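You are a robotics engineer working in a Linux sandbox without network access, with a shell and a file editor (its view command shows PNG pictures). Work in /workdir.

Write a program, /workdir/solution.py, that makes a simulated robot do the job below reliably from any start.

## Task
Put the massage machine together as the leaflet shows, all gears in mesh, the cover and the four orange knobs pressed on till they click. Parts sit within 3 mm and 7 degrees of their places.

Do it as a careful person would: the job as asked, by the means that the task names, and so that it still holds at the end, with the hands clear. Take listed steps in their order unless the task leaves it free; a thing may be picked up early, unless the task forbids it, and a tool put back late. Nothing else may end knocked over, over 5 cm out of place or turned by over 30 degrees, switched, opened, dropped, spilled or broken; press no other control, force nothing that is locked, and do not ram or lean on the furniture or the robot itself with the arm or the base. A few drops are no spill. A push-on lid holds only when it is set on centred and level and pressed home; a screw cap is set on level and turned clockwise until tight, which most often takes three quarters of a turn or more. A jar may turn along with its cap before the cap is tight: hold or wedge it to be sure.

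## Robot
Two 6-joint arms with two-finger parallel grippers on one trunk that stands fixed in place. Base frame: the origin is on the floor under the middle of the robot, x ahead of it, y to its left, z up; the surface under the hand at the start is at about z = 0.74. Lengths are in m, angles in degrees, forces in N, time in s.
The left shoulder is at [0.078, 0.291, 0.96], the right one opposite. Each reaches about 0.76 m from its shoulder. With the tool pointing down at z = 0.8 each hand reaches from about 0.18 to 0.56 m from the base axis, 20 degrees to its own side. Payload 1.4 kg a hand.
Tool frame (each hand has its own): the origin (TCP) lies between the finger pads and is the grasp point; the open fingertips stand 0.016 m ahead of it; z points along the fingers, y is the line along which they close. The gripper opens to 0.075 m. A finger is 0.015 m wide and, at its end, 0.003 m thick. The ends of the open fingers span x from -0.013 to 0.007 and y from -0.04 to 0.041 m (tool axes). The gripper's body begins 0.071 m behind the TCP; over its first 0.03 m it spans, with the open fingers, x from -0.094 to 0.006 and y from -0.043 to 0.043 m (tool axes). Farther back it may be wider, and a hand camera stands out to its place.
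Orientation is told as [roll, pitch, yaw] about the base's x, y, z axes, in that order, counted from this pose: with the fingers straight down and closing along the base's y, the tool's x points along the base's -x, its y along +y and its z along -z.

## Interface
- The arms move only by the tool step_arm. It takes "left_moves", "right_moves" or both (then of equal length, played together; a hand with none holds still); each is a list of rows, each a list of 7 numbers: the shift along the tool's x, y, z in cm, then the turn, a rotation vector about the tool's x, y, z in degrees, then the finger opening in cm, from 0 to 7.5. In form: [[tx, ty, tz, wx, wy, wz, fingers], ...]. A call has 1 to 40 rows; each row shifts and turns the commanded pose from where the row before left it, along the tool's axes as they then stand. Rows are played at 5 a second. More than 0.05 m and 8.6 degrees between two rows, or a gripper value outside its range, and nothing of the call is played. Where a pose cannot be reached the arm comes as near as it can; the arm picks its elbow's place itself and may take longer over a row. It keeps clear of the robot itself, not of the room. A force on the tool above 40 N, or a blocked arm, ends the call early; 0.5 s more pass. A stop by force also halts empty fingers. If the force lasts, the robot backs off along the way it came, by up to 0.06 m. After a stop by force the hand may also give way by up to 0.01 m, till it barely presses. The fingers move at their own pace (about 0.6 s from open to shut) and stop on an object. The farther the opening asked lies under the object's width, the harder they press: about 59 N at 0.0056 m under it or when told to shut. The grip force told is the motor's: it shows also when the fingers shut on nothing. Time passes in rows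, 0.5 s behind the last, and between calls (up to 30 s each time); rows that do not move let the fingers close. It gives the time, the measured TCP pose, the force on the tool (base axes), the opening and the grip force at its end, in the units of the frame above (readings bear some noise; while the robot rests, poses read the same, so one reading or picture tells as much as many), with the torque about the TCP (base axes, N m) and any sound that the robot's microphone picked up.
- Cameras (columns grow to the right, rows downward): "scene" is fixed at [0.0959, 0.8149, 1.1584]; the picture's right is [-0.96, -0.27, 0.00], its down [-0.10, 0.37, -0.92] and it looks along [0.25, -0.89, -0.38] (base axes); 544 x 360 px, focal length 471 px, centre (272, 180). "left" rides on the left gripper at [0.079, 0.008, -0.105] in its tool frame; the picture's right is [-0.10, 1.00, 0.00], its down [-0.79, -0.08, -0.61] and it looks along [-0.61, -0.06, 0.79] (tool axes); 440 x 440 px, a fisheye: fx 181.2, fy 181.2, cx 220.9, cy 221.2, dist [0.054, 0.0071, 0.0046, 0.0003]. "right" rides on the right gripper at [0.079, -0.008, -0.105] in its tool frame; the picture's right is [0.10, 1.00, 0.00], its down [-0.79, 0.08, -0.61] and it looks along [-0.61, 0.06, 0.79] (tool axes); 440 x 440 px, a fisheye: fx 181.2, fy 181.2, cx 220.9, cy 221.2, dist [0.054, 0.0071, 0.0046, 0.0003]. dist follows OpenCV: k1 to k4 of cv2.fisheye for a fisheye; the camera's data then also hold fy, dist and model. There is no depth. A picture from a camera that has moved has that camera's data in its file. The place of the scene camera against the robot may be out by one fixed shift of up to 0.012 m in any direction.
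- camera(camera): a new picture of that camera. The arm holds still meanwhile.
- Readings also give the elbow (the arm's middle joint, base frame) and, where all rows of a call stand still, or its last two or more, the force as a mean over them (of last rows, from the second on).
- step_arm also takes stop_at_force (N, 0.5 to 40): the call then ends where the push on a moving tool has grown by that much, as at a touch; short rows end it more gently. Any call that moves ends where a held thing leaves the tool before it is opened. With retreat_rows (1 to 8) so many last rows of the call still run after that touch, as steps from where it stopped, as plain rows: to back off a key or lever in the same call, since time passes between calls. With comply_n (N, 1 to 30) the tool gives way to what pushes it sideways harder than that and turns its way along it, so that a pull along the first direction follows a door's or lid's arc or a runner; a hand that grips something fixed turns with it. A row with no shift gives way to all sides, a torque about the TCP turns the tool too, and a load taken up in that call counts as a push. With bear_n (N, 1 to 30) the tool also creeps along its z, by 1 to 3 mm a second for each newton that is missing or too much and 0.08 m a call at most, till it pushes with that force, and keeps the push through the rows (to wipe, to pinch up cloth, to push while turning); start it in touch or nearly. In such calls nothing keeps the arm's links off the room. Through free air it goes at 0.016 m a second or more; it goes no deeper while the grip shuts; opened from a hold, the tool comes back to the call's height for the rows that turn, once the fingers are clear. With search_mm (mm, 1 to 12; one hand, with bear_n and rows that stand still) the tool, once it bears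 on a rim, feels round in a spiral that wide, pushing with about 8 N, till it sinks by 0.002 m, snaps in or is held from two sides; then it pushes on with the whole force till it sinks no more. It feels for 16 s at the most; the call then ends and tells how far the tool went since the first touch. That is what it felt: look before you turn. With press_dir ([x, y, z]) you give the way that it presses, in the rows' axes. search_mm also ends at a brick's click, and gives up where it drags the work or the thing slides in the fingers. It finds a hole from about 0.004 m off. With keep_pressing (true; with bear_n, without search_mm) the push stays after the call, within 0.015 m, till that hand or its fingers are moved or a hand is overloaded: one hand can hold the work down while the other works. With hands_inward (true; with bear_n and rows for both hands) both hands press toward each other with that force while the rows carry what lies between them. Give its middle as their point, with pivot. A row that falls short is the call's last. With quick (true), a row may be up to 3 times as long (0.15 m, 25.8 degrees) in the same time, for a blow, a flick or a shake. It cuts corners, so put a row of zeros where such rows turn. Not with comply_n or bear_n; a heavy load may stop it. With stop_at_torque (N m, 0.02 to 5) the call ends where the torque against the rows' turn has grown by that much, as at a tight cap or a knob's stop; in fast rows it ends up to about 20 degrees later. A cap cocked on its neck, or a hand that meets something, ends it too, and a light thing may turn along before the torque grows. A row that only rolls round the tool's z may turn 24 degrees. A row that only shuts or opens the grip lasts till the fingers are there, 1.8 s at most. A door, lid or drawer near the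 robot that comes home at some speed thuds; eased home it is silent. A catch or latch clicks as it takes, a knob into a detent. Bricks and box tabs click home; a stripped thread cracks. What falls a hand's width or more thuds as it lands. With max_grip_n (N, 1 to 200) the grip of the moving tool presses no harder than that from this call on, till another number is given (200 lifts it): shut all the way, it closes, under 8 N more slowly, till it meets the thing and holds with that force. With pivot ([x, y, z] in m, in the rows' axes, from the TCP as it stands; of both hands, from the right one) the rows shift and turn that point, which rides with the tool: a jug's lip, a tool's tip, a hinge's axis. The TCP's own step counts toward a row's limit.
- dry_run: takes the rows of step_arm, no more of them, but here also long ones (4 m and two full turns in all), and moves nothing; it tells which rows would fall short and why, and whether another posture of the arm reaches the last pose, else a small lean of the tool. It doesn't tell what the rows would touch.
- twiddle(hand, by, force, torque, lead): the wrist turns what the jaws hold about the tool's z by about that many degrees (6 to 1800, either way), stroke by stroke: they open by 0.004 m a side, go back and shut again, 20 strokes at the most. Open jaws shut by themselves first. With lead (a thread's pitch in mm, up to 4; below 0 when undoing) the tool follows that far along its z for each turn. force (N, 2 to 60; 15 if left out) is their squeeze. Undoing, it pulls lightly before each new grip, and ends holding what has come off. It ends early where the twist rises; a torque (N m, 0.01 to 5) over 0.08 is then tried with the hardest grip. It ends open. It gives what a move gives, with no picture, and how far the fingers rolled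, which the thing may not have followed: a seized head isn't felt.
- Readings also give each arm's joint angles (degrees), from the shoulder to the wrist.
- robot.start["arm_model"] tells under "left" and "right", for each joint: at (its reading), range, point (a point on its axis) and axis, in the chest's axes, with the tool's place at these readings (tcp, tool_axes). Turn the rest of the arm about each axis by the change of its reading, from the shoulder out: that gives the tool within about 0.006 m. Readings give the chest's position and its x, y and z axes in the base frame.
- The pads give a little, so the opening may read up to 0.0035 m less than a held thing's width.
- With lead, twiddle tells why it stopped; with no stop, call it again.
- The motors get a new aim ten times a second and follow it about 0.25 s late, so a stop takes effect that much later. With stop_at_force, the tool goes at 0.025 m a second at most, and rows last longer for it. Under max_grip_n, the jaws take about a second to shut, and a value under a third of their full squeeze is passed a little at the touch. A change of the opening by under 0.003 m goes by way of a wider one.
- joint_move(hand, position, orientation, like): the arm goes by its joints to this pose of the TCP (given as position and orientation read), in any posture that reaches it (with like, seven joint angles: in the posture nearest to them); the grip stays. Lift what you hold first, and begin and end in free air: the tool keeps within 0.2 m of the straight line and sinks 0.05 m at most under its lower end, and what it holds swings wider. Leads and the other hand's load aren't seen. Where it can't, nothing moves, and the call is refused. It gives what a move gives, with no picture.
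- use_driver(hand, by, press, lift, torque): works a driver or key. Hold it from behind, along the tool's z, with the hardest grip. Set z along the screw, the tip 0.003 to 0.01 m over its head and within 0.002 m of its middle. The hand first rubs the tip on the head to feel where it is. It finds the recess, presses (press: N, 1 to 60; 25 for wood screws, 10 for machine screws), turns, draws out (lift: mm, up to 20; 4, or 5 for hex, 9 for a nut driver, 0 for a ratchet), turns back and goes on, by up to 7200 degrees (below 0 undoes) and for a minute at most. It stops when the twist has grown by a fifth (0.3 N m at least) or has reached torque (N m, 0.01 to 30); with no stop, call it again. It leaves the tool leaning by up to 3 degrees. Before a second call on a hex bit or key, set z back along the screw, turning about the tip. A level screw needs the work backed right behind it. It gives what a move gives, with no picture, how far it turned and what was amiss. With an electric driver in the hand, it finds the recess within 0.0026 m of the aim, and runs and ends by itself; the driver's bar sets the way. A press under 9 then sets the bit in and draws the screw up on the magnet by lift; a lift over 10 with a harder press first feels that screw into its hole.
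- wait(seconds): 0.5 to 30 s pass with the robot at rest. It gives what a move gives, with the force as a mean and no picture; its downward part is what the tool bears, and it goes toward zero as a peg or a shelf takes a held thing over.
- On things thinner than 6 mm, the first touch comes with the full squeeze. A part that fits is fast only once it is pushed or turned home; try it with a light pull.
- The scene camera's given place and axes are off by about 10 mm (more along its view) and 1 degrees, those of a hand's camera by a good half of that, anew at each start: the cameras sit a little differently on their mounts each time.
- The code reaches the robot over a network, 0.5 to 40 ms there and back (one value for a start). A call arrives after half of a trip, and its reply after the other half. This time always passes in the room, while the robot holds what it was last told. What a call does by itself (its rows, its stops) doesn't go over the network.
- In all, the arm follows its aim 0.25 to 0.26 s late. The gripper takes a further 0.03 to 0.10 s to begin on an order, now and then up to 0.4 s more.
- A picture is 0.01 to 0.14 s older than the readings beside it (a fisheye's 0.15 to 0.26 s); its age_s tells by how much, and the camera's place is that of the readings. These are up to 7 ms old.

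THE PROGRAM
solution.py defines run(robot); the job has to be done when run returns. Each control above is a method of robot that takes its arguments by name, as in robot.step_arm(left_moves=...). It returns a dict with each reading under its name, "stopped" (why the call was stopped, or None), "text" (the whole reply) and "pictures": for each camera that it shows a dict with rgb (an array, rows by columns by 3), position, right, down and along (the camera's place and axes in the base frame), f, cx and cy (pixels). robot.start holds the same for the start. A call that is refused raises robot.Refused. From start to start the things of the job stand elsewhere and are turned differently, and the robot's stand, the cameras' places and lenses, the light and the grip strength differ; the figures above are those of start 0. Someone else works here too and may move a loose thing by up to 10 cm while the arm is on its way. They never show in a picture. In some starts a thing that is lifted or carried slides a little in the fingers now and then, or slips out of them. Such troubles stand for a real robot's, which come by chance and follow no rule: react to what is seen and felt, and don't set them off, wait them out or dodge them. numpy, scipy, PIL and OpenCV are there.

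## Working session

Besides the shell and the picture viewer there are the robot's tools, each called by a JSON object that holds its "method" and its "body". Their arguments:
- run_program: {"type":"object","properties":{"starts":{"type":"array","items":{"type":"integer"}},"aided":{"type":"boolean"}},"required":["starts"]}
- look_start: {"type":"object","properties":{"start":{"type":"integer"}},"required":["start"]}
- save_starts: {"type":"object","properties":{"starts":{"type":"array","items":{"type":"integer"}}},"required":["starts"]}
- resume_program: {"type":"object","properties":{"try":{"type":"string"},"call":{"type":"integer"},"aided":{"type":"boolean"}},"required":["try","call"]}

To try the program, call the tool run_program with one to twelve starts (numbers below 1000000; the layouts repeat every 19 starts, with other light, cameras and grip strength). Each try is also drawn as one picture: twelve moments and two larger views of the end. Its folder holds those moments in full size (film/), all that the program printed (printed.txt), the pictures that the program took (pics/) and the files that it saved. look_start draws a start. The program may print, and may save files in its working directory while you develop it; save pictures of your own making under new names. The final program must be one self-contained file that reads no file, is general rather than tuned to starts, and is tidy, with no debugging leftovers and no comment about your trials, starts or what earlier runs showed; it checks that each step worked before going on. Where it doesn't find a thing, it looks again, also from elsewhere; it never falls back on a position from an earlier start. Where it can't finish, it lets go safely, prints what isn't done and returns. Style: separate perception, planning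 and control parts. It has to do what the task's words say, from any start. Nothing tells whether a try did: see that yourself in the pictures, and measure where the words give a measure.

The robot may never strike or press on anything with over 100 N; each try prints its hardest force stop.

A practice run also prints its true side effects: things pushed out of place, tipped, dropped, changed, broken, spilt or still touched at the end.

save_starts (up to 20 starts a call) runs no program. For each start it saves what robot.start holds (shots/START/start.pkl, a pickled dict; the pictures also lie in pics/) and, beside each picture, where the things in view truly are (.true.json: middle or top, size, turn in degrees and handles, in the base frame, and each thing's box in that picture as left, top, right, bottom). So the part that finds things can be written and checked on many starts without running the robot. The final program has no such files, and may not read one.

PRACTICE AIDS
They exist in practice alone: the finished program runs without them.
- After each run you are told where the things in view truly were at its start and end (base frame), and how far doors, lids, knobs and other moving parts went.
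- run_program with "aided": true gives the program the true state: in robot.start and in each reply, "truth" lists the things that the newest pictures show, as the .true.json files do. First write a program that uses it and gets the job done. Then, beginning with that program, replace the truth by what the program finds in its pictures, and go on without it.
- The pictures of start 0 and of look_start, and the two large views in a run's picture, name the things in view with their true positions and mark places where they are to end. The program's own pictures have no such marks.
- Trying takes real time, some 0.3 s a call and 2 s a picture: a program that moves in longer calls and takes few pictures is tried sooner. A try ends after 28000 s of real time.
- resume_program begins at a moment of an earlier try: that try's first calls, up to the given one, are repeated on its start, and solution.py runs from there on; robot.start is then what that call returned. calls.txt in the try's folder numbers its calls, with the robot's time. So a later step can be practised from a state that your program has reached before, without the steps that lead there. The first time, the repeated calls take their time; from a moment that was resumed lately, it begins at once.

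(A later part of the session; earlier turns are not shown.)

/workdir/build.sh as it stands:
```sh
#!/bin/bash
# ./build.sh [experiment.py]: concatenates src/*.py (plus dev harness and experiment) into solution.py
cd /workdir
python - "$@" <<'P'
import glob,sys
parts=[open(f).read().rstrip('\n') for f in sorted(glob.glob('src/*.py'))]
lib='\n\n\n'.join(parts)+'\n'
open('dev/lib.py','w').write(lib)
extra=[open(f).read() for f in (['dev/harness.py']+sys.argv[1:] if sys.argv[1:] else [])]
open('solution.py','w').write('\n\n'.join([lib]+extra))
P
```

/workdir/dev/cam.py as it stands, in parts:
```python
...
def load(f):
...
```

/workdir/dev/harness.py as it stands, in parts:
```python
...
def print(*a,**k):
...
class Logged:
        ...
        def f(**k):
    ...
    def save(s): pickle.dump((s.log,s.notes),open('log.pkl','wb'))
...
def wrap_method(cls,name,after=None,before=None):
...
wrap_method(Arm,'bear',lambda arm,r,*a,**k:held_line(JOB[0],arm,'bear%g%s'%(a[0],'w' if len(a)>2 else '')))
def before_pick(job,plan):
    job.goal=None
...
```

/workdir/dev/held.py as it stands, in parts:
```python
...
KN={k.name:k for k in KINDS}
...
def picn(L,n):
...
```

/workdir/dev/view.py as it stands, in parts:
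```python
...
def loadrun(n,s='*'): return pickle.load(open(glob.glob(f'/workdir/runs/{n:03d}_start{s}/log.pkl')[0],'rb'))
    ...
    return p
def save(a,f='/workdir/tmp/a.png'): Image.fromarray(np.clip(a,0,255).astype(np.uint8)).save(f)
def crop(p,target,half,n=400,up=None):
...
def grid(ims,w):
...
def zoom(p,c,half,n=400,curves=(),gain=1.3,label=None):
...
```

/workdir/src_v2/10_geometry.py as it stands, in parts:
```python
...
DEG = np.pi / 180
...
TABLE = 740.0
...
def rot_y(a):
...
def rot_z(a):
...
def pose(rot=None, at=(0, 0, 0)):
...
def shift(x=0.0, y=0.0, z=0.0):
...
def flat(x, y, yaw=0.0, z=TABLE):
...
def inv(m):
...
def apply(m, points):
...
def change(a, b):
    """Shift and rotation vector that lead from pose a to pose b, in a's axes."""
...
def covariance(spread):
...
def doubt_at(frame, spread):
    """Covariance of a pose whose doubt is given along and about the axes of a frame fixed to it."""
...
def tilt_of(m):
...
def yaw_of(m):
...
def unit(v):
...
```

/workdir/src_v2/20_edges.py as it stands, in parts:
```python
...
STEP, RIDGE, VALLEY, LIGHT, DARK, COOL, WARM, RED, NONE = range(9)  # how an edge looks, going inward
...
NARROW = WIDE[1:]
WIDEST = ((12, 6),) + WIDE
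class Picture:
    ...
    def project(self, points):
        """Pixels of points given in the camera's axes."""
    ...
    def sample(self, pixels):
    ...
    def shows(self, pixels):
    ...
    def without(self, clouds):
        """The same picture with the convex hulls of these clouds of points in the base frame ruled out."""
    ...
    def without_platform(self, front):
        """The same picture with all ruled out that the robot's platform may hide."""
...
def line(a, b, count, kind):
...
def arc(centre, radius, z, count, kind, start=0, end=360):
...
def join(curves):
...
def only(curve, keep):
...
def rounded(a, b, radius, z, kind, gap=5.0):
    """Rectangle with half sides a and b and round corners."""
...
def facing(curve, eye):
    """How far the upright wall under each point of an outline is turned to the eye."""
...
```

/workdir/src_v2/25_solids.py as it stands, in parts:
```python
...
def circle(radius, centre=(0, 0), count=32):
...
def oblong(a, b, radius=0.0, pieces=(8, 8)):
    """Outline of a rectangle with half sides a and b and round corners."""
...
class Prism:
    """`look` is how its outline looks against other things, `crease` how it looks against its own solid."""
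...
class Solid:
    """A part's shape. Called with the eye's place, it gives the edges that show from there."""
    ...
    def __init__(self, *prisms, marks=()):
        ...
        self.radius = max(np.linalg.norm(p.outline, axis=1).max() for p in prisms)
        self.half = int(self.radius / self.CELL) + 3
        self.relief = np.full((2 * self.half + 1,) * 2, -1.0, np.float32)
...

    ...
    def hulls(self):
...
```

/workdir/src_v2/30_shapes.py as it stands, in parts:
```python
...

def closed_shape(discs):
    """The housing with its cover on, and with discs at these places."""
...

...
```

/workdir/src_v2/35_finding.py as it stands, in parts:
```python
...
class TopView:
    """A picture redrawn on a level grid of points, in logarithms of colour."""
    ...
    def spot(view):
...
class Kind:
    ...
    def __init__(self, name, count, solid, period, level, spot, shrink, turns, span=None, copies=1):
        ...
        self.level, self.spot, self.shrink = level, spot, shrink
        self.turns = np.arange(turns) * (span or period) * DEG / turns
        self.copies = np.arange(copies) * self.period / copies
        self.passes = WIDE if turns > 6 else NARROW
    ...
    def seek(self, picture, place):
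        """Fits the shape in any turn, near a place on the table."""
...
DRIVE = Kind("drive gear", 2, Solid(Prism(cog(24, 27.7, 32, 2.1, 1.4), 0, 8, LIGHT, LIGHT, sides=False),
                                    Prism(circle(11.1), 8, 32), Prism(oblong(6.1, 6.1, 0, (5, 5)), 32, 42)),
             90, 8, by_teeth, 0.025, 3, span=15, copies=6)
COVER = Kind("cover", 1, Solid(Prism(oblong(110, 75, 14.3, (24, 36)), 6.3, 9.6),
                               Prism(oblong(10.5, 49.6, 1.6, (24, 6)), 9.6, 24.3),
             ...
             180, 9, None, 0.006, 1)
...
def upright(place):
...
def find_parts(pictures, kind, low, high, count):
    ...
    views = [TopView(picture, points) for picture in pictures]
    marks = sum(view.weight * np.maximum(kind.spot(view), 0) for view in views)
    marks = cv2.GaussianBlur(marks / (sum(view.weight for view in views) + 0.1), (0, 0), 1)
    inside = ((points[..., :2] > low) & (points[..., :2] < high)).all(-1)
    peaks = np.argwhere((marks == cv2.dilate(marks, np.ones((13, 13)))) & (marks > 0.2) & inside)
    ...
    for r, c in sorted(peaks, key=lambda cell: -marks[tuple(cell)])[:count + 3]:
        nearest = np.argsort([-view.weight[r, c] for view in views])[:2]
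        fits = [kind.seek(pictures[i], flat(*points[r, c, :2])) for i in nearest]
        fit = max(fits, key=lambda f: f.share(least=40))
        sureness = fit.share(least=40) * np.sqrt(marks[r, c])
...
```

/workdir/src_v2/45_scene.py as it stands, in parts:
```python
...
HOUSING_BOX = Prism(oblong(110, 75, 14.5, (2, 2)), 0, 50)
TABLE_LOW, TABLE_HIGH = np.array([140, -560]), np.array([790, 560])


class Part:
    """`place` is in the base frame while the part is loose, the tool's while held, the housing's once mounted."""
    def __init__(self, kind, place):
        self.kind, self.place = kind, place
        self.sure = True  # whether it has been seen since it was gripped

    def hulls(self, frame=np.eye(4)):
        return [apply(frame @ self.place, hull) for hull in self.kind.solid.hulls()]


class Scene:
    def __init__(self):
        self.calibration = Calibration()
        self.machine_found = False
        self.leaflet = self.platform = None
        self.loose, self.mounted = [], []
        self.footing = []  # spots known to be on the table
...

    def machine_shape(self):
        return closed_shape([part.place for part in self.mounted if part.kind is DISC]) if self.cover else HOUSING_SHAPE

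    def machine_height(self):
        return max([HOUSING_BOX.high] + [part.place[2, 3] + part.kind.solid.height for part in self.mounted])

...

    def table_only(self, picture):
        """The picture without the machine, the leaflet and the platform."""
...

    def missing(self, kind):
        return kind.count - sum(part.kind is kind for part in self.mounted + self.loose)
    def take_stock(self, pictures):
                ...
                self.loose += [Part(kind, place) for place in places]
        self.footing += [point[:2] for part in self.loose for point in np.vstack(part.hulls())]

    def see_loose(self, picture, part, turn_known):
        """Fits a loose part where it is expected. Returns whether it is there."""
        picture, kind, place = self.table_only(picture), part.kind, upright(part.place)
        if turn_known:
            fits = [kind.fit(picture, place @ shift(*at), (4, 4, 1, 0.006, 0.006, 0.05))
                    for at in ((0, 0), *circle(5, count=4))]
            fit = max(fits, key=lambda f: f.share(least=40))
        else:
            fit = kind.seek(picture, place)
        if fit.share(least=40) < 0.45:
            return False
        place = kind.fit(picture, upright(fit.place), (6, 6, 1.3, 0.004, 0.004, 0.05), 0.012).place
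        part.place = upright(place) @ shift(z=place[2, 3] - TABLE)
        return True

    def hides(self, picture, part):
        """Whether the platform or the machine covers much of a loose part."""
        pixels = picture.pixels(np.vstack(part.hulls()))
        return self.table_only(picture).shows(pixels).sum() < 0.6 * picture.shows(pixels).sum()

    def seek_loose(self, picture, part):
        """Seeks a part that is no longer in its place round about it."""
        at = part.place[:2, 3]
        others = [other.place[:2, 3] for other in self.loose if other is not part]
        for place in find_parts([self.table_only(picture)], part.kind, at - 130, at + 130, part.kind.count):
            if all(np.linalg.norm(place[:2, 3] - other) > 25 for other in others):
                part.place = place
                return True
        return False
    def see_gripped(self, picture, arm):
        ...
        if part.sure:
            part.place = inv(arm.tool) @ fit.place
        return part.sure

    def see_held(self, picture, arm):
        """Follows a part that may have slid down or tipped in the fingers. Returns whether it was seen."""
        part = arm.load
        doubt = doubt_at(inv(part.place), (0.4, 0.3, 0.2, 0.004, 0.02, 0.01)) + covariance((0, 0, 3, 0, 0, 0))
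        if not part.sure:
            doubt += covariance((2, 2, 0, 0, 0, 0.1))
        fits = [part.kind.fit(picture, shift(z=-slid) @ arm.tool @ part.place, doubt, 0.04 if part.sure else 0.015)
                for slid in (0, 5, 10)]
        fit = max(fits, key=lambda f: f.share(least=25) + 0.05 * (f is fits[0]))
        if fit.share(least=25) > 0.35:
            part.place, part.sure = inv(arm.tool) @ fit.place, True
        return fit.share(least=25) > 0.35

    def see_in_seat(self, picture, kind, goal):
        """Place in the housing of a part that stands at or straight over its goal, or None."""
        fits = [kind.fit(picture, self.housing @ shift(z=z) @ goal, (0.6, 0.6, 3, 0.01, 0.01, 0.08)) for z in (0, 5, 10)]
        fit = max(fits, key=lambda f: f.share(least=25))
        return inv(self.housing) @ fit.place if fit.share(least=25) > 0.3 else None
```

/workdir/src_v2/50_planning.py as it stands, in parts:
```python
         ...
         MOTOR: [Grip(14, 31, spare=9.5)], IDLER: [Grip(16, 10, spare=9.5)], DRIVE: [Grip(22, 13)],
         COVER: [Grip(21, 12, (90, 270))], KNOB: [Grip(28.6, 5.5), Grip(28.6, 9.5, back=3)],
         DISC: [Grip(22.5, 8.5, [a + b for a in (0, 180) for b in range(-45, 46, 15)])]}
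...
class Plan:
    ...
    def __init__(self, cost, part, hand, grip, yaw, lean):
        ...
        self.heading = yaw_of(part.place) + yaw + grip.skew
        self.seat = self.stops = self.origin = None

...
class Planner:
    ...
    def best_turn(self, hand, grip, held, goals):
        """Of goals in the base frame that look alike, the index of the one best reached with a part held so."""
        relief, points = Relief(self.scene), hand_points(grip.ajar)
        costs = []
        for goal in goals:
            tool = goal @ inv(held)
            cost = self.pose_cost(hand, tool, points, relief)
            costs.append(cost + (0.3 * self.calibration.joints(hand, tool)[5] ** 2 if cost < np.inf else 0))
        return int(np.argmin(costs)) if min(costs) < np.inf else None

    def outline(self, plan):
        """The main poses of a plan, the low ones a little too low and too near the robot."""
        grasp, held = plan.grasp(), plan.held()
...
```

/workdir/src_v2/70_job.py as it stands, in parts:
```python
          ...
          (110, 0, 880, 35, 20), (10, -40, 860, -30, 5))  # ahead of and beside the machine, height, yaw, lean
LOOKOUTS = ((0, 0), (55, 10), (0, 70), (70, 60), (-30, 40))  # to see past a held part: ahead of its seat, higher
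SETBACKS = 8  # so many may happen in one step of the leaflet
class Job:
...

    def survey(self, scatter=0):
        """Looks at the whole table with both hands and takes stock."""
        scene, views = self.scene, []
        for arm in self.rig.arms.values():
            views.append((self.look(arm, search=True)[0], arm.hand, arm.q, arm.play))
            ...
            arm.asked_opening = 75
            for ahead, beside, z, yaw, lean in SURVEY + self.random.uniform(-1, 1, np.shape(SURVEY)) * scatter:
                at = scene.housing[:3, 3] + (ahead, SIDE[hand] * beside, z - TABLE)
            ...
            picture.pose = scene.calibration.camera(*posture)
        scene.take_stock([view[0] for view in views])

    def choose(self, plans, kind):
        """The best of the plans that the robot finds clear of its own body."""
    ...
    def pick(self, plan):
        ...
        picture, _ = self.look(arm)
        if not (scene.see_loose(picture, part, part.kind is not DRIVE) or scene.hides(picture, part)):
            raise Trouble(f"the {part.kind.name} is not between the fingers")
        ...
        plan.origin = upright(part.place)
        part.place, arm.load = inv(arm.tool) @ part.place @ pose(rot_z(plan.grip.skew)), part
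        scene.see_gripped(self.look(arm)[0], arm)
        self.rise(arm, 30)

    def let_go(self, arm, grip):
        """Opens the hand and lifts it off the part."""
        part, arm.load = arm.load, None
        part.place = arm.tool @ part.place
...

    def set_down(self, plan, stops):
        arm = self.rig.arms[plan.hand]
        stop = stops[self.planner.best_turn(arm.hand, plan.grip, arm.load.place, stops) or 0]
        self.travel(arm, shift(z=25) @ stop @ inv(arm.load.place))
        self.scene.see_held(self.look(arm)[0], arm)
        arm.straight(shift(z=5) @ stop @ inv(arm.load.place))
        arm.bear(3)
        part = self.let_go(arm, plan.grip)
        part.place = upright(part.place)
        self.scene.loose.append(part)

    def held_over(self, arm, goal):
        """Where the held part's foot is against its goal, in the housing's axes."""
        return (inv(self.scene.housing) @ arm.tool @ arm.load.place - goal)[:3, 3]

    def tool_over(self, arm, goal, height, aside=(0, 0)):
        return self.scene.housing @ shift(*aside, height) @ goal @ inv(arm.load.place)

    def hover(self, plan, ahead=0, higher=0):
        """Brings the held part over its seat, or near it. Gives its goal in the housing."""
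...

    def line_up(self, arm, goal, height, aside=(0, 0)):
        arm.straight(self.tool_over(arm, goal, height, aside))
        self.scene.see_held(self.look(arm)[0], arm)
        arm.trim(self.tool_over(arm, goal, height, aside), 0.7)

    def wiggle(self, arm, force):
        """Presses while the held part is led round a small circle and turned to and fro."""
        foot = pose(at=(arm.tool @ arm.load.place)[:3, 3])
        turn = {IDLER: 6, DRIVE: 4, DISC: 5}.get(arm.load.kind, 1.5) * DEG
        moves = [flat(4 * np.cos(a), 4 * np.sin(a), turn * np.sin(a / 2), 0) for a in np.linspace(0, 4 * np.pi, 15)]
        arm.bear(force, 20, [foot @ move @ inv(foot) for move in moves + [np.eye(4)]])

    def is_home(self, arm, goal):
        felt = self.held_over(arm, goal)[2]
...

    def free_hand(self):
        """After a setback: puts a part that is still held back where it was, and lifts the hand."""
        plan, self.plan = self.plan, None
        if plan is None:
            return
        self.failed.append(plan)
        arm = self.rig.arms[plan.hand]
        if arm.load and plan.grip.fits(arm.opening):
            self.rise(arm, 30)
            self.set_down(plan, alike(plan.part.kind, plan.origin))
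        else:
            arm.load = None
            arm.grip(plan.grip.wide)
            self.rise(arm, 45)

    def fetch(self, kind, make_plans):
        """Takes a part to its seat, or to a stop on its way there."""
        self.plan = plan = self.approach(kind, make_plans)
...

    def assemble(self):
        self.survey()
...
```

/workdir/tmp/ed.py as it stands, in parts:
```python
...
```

```bash
cd /workdir && export OMP_NUM_THREADS=1 OPENBLAS_NUM_THREADS=1
cat > tmp/e1.py <<'E'
import sys;sys.path.insert(0,'/workdir/tmp')
from ed import *
between('30_shapes.py','def closed_shape',None,'''def closed_shape(drives, discs):
    """The housing with its cover on, and with drive gears and discs at these places."""
    lid, brim = rounded(110, 75, 14.3, 53.3, COOL, 4), rounded(110, 75, 14.3, 53.3, STEP)
    foot = rounded(107.6, 72.85, 14.4, 0.4, COOL, 6.5)
    top = Solid(Prism(oblong(10.5, 49.6, 1.6, (20, 4)), 53.3, 68),
                *[Prism(circle(11.1, drive[:2, 3], 24), 53.3, 59.2) for drive in drives],
                *[Prism(circle(8, drive[:2, 3], 12), 59.2, 69.2, NONE, NONE) for drive in drives])

    def shape(eye):
        edges = join([only(lid, facing(lid, eye) < -0.02), only(brim, facing(brim, eye) >= -0.02),
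                      only(foot, facing(foot, eye) > 0.1), top(eye)])
        for disc, level in itertools.product(discs, (0, 6)):
            points = edges[0]
            share = np.maximum(disc[2, 3] + level - points[:, 2:], 0) / (eye[2] - points[:, 2:])
            edges = only(edges, np.linalg.norm((points + share * (eye - points) - disc[:3, 3])[:, :2], axis=1) > 45)
        for disc in discs:
            high, low = (arc(disc[:2, 3], 42.6, disc[2, 3] + z, 56, DARK) for z in (6, 0))
            edges = join([edges, only(high, facing(high, eye) < 0), only(low, facing(low, eye) > 0.05)])
        return edges
    return shape


def square_edges(eye):
    """The edges that show of the square end of a drive gear's shaft."""
    curves = []
    for turn in map(rot_z, np.arange(4) * np.pi / 2):
        shown = (eye @ turn)[:2] > 6
        side = [line((5.5, -5.5, 41.5), (5.5, 5.5, 41.5), 8, STEP)]
        side += [line((6, -6, 32), (6, 6, 32), 8, STEP)] if shown[0] else []
        side += [line((5.7, 5.7, 32.5), (5.7, 5.7, 40.5), 6, STEP)] if shown.any() else []
        curves.append([vectors @ turn.T for vectors in join(side)[:2]])
    return join(curves)


def square_votes(picture, seen):
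    """How well the square end of a drive gear's shaft follows the picture's edges, turned on tooth by tooth."""
    votes, shifts = [], np.array(list(itertools.product(np.linspace(-1, 1, 5), repeat=2)))[:, None]
    for tooth in range(6):
        turned = seen @ pose(rot_z(tooth * 15 * DEG))
        points, tangents = square_edges(inv(turned)[:3, 3])
        pixels = picture.project(apply(turned, points))
        along = picture.project(apply(turned, points + tangents)) - pixels

        def contrast(way):
            a, b = (np.log(np.maximum(picture.sample(pixels + shifts + s * way), 0) + 15) for s in (0.75, -0.75))
            return np.linalg.norm(a - b, axis=-1)

        right, wrong = contrast(unit(along)[:, ::-1] * (1, -1)), contrast(unit(along))
        agreement = np.hypot(right, wrong) ** 0.2 * np.cos(np.minimum(4 * np.arctan2(wrong, right), np.pi))
        votes.append((agreement @ (np.linalg.norm(along, axis=1) * picture.shows(pixels))).max())
    return np.array(votes)
''')
sub('35_finding.py','''        self.turns = np.arange(turns) * (span or period) * DEG / turns
''','''        self.turns = (np.arange(turns) - turns // 2) * (span or period) * DEG / turns
''')
sub('35_finding.py','90, 8, by_teeth, 0.025, 3, span=15, copies=6)','90, 8, by_teeth, 0.025, 3, span=15)')
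sub('45_scene.py','''        self.sure = True  # whether it has been seen since it was gripped
''','''        self.sure = True  # whether it has been seen since it was gripped
        self.votes = np.zeros(6)  # of a drive gear: for the tooth that its square shaft points to
''')
sub('45_scene.py','''        return [apply(frame @ self.place, hull) for hull in self.kind.solid.hulls()]
''','''        return [apply(frame @ self.place, hull) for hull in self.kind.solid.hulls()]

    def weigh_turn(self, picture, fit):
        """Settles how a drive gear's shaft is turned, by all pictures of it so far."""
        if self.kind is DRIVE:
            self.votes = self.votes + square_votes(picture, fit.seen)
            tooth = self.votes.argmax()
            self.place, self.votes = self.place @ pose(rot_z(tooth * 15 * DEG)), np.roll(self.votes, -tooth)
''')
between('45_scene.py','    def machine_shape','    def machine_height','''    def machine_shape(self):
        drives, discs = ([part.place for part in self.mounted if part.kind is kind] for kind in (DRIVE, DISC))
        return closed_shape(drives, discs) if self.cover else HOUSING_SHAPE

''')
between('45_scene.py','    def table_only','    def missing','''    def machine_hulls(self):
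        return [apply(self.housing, np.vstack([HOUSING_BOX.at(0), HOUSING_BOX.at(54)]))] + self.mounted_hulls()

    def table_only(self, picture):
        """The picture without the machine, the leaflet and the platform."""
        face = leaflet_points(self.leaflet, np.linspace(-215, 215, 12), np.linspace(3, 310, 8)[:, None])
        return picture.without([face.reshape(-1, 3)] + self.machine_hulls()).without_platform(self.platform)

    def view_of(self, picture, place):
        """The picture without what may stand in front of a place on the table."""
        part, eye = apply(inv(self.housing), [place[:3, 3], picture.pose[:3, 3]])[:, :2]
        in_front = (np.minimum(np.abs(part), eye * np.sign(part)) > HOUSING_BOX.outline.max(0)).any()
        return picture.without([] if in_front else self.machine_hulls()).without_platform(self.platform)

''')
sub('45_scene.py','''        self.footing += [''','''        for part, picture in itertools.product([part for part in self.loose if part.kind is DRIVE], pictures):
            fit = DRIVE.fit(picture, part.place, (3, 3, 1, 0.006, 0.006, 0.03))
            if fit.share(least=100) > 0.5 and np.linalg.norm(fit.seen[:3, 3]) < 300:
                part.weigh_turn(picture, fit)
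        self.footing += [''')
between('45_scene.py','    def see_loose','    def seek_loose','''    def see_loose(self, picture, part, turn_known):
        """Fits a loose part where it is expected. Returns whether it is there."""
        picture, kind, place = self.view_of(picture, part.place), part.kind, upright(part.place)
        if turn_known:
            fits = [kind.fit(picture, place @ shift(*at), (4, 4, 1, 0.006, 0.006, 0.05))
                    for at in ((0, 0), *circle(5, count=4))]
            fit = max(fits, key=lambda f: f.share(least=40))
        else:
            fit = kind.seek(picture, place)
        if fit.share(least=40) < 0.45:
            return False
        moved = change(place, fit.place)
        teeth = round(moved[5] / (15 * DEG)) if kind is DRIVE else 0
        place = upright(fit.place) @ pose(rot_z(-teeth * 15 * DEG))
        fit = kind.fit(picture, place, (6, 6, 1.3, 0.004, 0.004, 0.05), 0.012)
        part.place = upright(fit.place) @ shift(z=fit.place[2, 3] - TABLE)
        part.votes = part.votes * (np.linalg.norm(moved[:2]) < 10)
        part.weigh_turn(picture, fit)
        return True

    def hides(self, picture, part):
        """Whether the platform or the machine covers much of a loose part."""
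        pixels = picture.pixels(np.vstack(part.hulls()))
        return self.view_of(picture, part.place).shows(pixels).sum() < 0.6 * picture.shows(pixels).sum()

''')
sub('45_scene.py','''                part.place = place
                return True''','''                part.place, part.votes = place, np.zeros(6)
                return True''')
sub('45_scene.py','''            part.place = inv(arm.tool) @ fit.place
        return part.sure''','''            part.place = inv(arm.tool) @ fit.place
            part.weigh_turn(picture, fit)
        return part.sure''')
between('45_scene.py','    def see_held','    def see_in_seat','''    def see_held(self, picture, arm):
        """Follows a part that may have slid down or tipped in the fingers. Returns whether it was seen."""
        part, tips = arm.load, shift(z=14)
        sliding = covariance((0, 0, 3, 0, 0, 0) if part.sure else (2, 2, 3, 0, 0, 0.1))

        def fit(slid, tipped, spread, size_doubt, passes):
            place = arm.tool @ tips @ pose(rot_y(tipped * DEG)) @ inv(arm.tool @ tips) @ shift(z=-slid) @ arm.tool
            doubt = doubt_at(inv(part.place) @ tips, spread) + sliding
            return part.kind.fit(picture, place @ part.place, doubt, size_doubt, passes)

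        fits = [fit(slid, 0, FIRM, 0.04 if part.sure else 0.015, NARROW) for slid in (0, 5, 10)]
        if part.kind is COVER and fits[0].share() < 0.62:
            fits += [fit(slid, tipped, TIPPED, 0.01, WIDEST) for slid in (0, 7, 13) for tipped in range(-32, 33, 8)]
        best = max(fits, key=lambda f: f.share(least=25) + 0.05 * (f is fits[0]))
        seen = best.share(least=25) > (0.46 if part.kind is COVER else 0.35)
        if seen:
            part.place, part.sure = inv(arm.tool) @ best.place, True
        return seen

''')
sub('45_scene.py','''TABLE_LOW, TABLE_HIGH = np.array([140, -560]), np.array([790, 560])
''','''TABLE_LOW, TABLE_HIGH = np.array([140, -560]), np.array([790, 560])
FIRM = (0.4, 0.3, 0.2, 0.004, 0.02, 0.01)  # how far a held part gives at the fingertips ...
TIPPED = (4, 0.5, 0.2, 0.012, 0.07, 0.015)  # ... and how far once it has tipped
''')
sub('50_planning.py','COVER: [Grip(21, 12, (90, 270))]','COVER: [Grip(21, 10.5, (90, 270))]')
sub('50_planning.py','self.seat = self.stops = self.origin = None','self.seat = self.stops = self.origin = self.hold = None')
between('50_planning.py','        relief, points = Relief(self.scene), hand_points(grip.ajar)\n        costs = []','    def outline','''        relief, points = Relief(self.scene), hand_points(grip.ajar)
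        for higher in (0, 4):
            tools = [shift(z=higher) @ goal @ inv(held) for goal in goals]
            costs = [self.pose_cost(hand, tool, points, relief) for tool in tools]
            rolls = [self.calibration.joints(hand, tool)[5] if cost < np.inf else 0 for tool, cost in zip(tools, costs)]
            if min(costs) < np.inf:
                return int(np.argmin(costs + 0.3 * np.square(rolls)))
        return None

''')
sub('70_job.py','LOOKOUTS = ((0, 0), (55, 10),','LOOKOUTS = ((0, 0), (55, 35),')
sub('70_job.py','scene.see_loose(picture, part, part.kind is not DRIVE)','scene.see_loose(picture, part, True)')
sub('70_job.py','''        part.place, arm.load = inv(arm.tool) @ part.place @ pose(rot_z(plan.grip.skew)), part
        scene.see_gripped(self.look(arm)[0], arm)
        self.rise(arm, 30)
''','''        part.place, arm.load = inv(arm.tool) @ part.place @ pose(rot_z(plan.grip.skew)), part
        scene.see_gripped(self.look(arm)[0], arm)
        plan.hold = part.place
        self.rise(arm, 30)
        if not plan.grip.fits(arm.opening):
            raise Slipped(f"the {part.kind.name} slipped out of the fingers")
''')
between('70_job.py','    def set_down','    def held_over','''    def set_down(self, plan, stops):
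        """Sets the held part on the table; one that has tipped too far to be levelled rights itself there."""
        arm = self.rig.arms[plan.hand]

        def low_over(stop, height):
            holds = [between(arm.load.place, plan.hold, share) for share in (0, 0.5, 1)]
            tool = max((stop @ inv(hold) for hold in holds), key=lambda t: min(self.planner.room(arm.hand, t), DEG))
            return shift(z=TABLE + height - apply(tool @ arm.load.place, arm.load.kind.solid.base)[:, 2].min()) @ tool

        stop = stops[self.planner.best_turn(arm.hand, plan.grip, plan.hold, stops) or 0]
        self.travel(arm, low_over(stop, 30))
        self.scene.see_held(self.look(arm)[0], arm)
        arm.straight(low_over(stop, 5))
        arm.bear(3 if tilt_of(arm.tool @ arm.load.place) < 4 * DEG else 8, 8)
        part = self.let_go(arm, plan.grip)
        part.place = upright(part.place)
        self.scene.loose.append(part)

''')
sub('25_solids.py','''        self.half = int(''','''        self.base = prisms[0].at(0)
        self.half = int(''')
between('70_job.py','    def line_up','    def wiggle','''    def line_up(self, arm, goal, height, aside=(0, 0)):
        """Brings the held part level and straight over its goal."""
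        kind = arm.load.kind
        for _ in range(3):
            arm.straight(self.tool_over(arm, goal, height, aside))
            if not self.scene.see_held(self.look(arm)[0], arm) and kind is COVER:
                raise Trouble("the cover is not seen in the fingers")
            miss = change(shift(*aside, height) @ goal, inv(self.scene.housing) @ arm.tool @ arm.load.place)
            if np.linalg.norm(miss[:2]) < 7 and np.linalg.norm(miss[3:]) < (3 if kind is COVER else 7) * DEG:
                return arm.trim(self.tool_over(arm, goal, height, aside), 0.7)
        raise Trouble(f"the {kind.name} does not come over its seat")

''')
between('70_job.py','    def free_hand','    def fetch','''    def free_hand(self):
        """After a setback: puts a part that is still held back where it was, and lifts the hand."""
        plan = self.plan
        if plan is None:
            return
        arm = self.rig.arms[plan.hand]
        if arm.load and plan.grip.fits(arm.opening):
            self.rise(arm, 30)
            self.set_down(plan, alike(plan.part.kind, plan.origin))
        else:
            arm.load = None
            arm.grip(plan.grip.wide)
            self.rise(arm, 45)
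        self.failed.append(plan)
        self.plan = None

''')
between('70_job.py','    def assemble',None,'''    def find_all(self):
        """Looks round, and again from elsewhere while a part is missing."""
        views = []
        for scatter in (bool(self.scene.loose), 1, 1):
            views = self.survey(views, scatter)
            if not any(map(self.scene.missing, KINDS)):
                break

    def do_step(self, seats):
        """Fills the seats of one step of the leaflet, and starts anew after a setback."""
        lost = not self.scene.loose
        for setback in itertools.count():
            try:
                self.free_hand()
                if lost:
                    self.find_all()
                    lost = False
                if seats[0].kind in (DRIVE, COVER) and setback < 2:
                    self.clear_the_way()
                for seat in np.roll(seats, -setback):
                    self.fill(seat)
                return
            except Trouble as trouble:
                print("SETBACK", trouble)
                lost = lost or isinstance(trouble, Lost) or setback % 3 == 2
                if setback == SETBACKS:
                    raise

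    def withdraw(self):
        """Lets go of what is still held, and takes both hands away."""
        for action in (self.free_hand, *[functools.partial(self.park, arm) for arm in self.rig.arms.values()]):
            try:
                action()
            except Trouble as trouble:
                print("While withdrawing:", trouble)

    def left_to_do(self):
        return [seat.kind.name for seats in self.steps for seat in seats if seat.part is None]


def run(robot):
    job = Job(robot)
    try:
        for seats in job.steps:
            job.do_step(seats)
    except Trouble as trouble:
        print(f"Stopped because {trouble}. Not put in: {', '.join(job.left_to_do())}.")
    job.withdraw()
''')
sub('70_job.py','''    def survey(self, scatter=0):
        """Looks at the whole table with both hands and takes stock."""
        scene, views = self.scene, []
''','''    def survey(self, earlier, scatter):
        """Looks at the whole table with both hands and takes stock. Gives the views, with the earlier ones."""
        scene, views = self.scene, list(earlier)
''')
sub('70_job.py','''in SURVEY + self.random.uniform(-1, 1, np.shape(SURVEY)) * scatter:''','''in SURVEY + self.random.uniform(-1, 1, (6, 5)) * SCATTER * scatter:''')
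sub('70_job.py','''        scene.take_stock([view[0] for view in views])
''','''        scene.take_stock([view[0] for view in views])
        return views
''')
sub('70_job.py','LOOKOUTS = (','SCATTER = (30, 30, 15, 15, 8)  # how far a repeated survey strays from these\nLOOKOUTS = (')
sub('dev/harness.py',"def before_pick","wrap_method(Part,'weigh_turn',lambda s,r,p,f:s.kind is DRIVE and print('  votes',s.votes))\ndef before_pick")
E
python tmp/e1.py && ./build.sh dev/none.py && cat > tmp/d4.py <<'E'
import sys;sys.path.insert(0,'/workdir/dev')
from shw import *
C=pickle.load(open('tmp/drives.pkl','rb'))
S=np.array([square_votes(p,seen) for k,p,seen,_ in C]);m=S[:,0]-S[:,1:].max(1)
print(np.percentile(m,[0,2,5,10,50]),[(C[i][0],S[i]) for i in np.argsort(m)[:4]])
E
python tmp/d4.py; grep -n "stock" runs/021_start3/dev.txt | cut -c1-330 | head -2
```

```text
[-0.77  1.39  2.64  4.04 10.78] [((21, 7, 178, 'l'), array([ 9.95, 10.72, -2.74, -8.36, -8.13, -4.09])), ((18, 10, 175, 'h'), array([  0.32, -11.97, -14.61, -14.19,  -7.9 ,   0.38])), ((21, 10, 159, 'h'), array([ -4.55,  -5.73,  -9.84,  -7.33, -14.53, -13.45])), ((21, 7, 176, 'l'), array([  1.39,  -0.02, -18.8 , -23.24, -18.47, -12.99]))]
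1:stock [('bat', 546, -233), ('mot', 431, 60), ('idl', 446, -224), ('idl', 468, 225), ('dri', 458, -136), ('cov', 268, -178), ('dis', 345, 259), ('dis', 218, 310), ('kno', 199, 218), ('kno', 531, 290), ('kno', 174, 144), ('kno', 186, -16)] housing [307.8  55.9] -87 missing ['drive gear']
114:stock [('dri', 461, 137), ('cov', 269, -177), ('dis', 347, 261), ('dis', 218, 311), ('kno', 428, 69), ('kno', 532, 292), ('kno', 200, 219), ('kno', 426, -3)] housing [308.5  56.5] -87 missing []
```

```bash
cd /workdir && export OMP_NUM_THREADS=1 OPENBLAS_NUM_THREADS=1 && cat > dev/stock.py <<'E'
import sys;sys.path.insert(0,'/workdir/dev')
from shw import *
def survey(run,s,a=0,count=14):
    L,N=loadrun(run,s);N=[n for n in N if n['call']>=a][:count]
    sc=Scene();h=N[-1]['housing'];sc.calibration.state[72:]=h[0,3],h[1,3],yaw_of(h)
    P=[picn(L,n) for n in N]
    sc.leaflet,sc.platform=find_leaflet(P),find_platform(P)
    sc.mounted=[Part(KN[k],pl) for k,pl in N[-1]['mounted']]
    return sc,P
def explain(sc,P,kind,at):
    P=[sc.table_only(p) for p in P]
    axes=[np.arange(a-80,a+80,2.) for a in at];pts=np.stack(np.meshgrid(*axes,TABLE+kind.level),-1)[:,:,0]
    V=[TopView(p,pts) for p in P];S=[kind.spot(v) for v in V]
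    marks=cv2.GaussianBlur(sum(v.weight*np.maximum(s,0) for v,s in zip(V,S))/(sum(v.weight for v in V)+.1),(0,0),1)
    print('mark',marks[33:48,33:48].max(),'w',np.array([v.weight[40,40] for v in V]),'spot',np.array([s[35:46,35:46].max() for s in S]))
    ims=[]
    for i in np.argsort([-v.weight[40,40] for v in V])[:4]:
        f=kind.seek(P[i],flat(*at));print(i,'share %.2f'%f.share(least=40),f.count,f.place[:3,3])
        X=apply(f.seen,kind.solid(inv(f.seen)[:3,3])[0]);X=X[P[i].shows(P[i].project(X))]
        ims.append(zoom(P[i],P[i].pixels(np.r_[at,750]),60,330,[X],label=i,gain=1.1))
    save(grid(ims,4))
if __name__=='__main__':
    run,s,a=map(int,sys.argv[1:4]);explain(*survey(run,s,a),KN[sys.argv[4]],list(map(float,sys.argv[5:7])))
E
python dev/stock.py 21 3 0 "drive gear" 461 137
```

```text
mark 0.6955595837416361 w [0.45 0.04 0.54 0.22 0.11 0.37 0.36 0.42 0.3  0.   0.03 0.09 0.32 0.31] spot [0.25 0.34 1.39 0.71 0.42 2.06 2.02 2.7  0.75 0.32 0.25 1.07 2.49 2.5 ]
2 share 0.30 231 [466.3  136.13 739.77]
0 share 0.27 263 [463.23 133.33 739.78]
7 share 0.54 252 [461.34 138.47 740.09]
5 share 0.49 245 [460.59 138.23 740.08]
```

View /workdir/tmp/a.png

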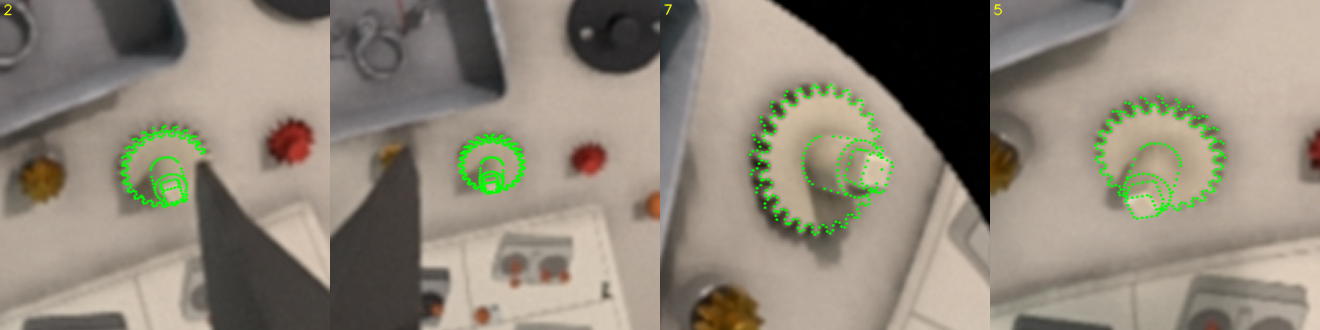

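```bash
cd /workdir && export OMP_NUM_THREADS=1 OPENBLAS_NUM_THREADS=1 && cat > tmp/e2.py <<'E'
import sys;sys.path.insert(0,'/workdir/tmp')
from ed import *
sub('35_finding.py','''    marks = sum(view.weight * np.maximum(kind.spot(view), 0) for view in views)
    marks = cv2.GaussianBlur(marks / (sum(view.weight for view in views) + 0.1), (0, 0), 1)
''','''    signs = np.array([cv2.GaussianBlur(view.weight * np.maximum(kind.spot(view), 0), (0, 0), 1) for view in views])
    marks = signs.sum(0) / (sum(view.weight for view in views) + 0.1)
''')
sub('35_finding.py','''        nearest = np.argsort([-view.weight[r, c] for view in views])[:2]
        fits = [kind.seek(pictures[i], flat(*points[r, c, :2])) for i in nearest]
''','''        fits = [kind.seek(pictures[i], flat(*points[r, c, :2])) for i in np.argsort(-signs[:, r, c])[:3]]
''')
E
python tmp/e2.py && ./build.sh dev/none.py && cat > tmp/s1.py <<'E'
import sys;sys.path.insert(0,'/workdir/dev')
from stock import *
import time
for s in (3,7):
    sc,P=survey(21,s);t=time.time();sc.take_stock(P);print(s,[k.name for k in KINDS if sc.missing(k)],time.time()-t,[p.votes for p in sc.loose if p.kind is DRIVE])
E
python tmp/s1.py
```

```text
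3 [] 13.98738718032837 [array([  8.73,   0.88, -10.71, -14.52, -12.23,  -0.9 ]), array([ 20.79,   5.35, -16.34, -27.2 , -18.09,  -2.32])]
7 [] 13.966020107269287 [array([  6.24,  -3.87, -10.67, -12.63,  -5.55,   2.85]), array([0., 0., 0., 0., 0., 0.])]
```

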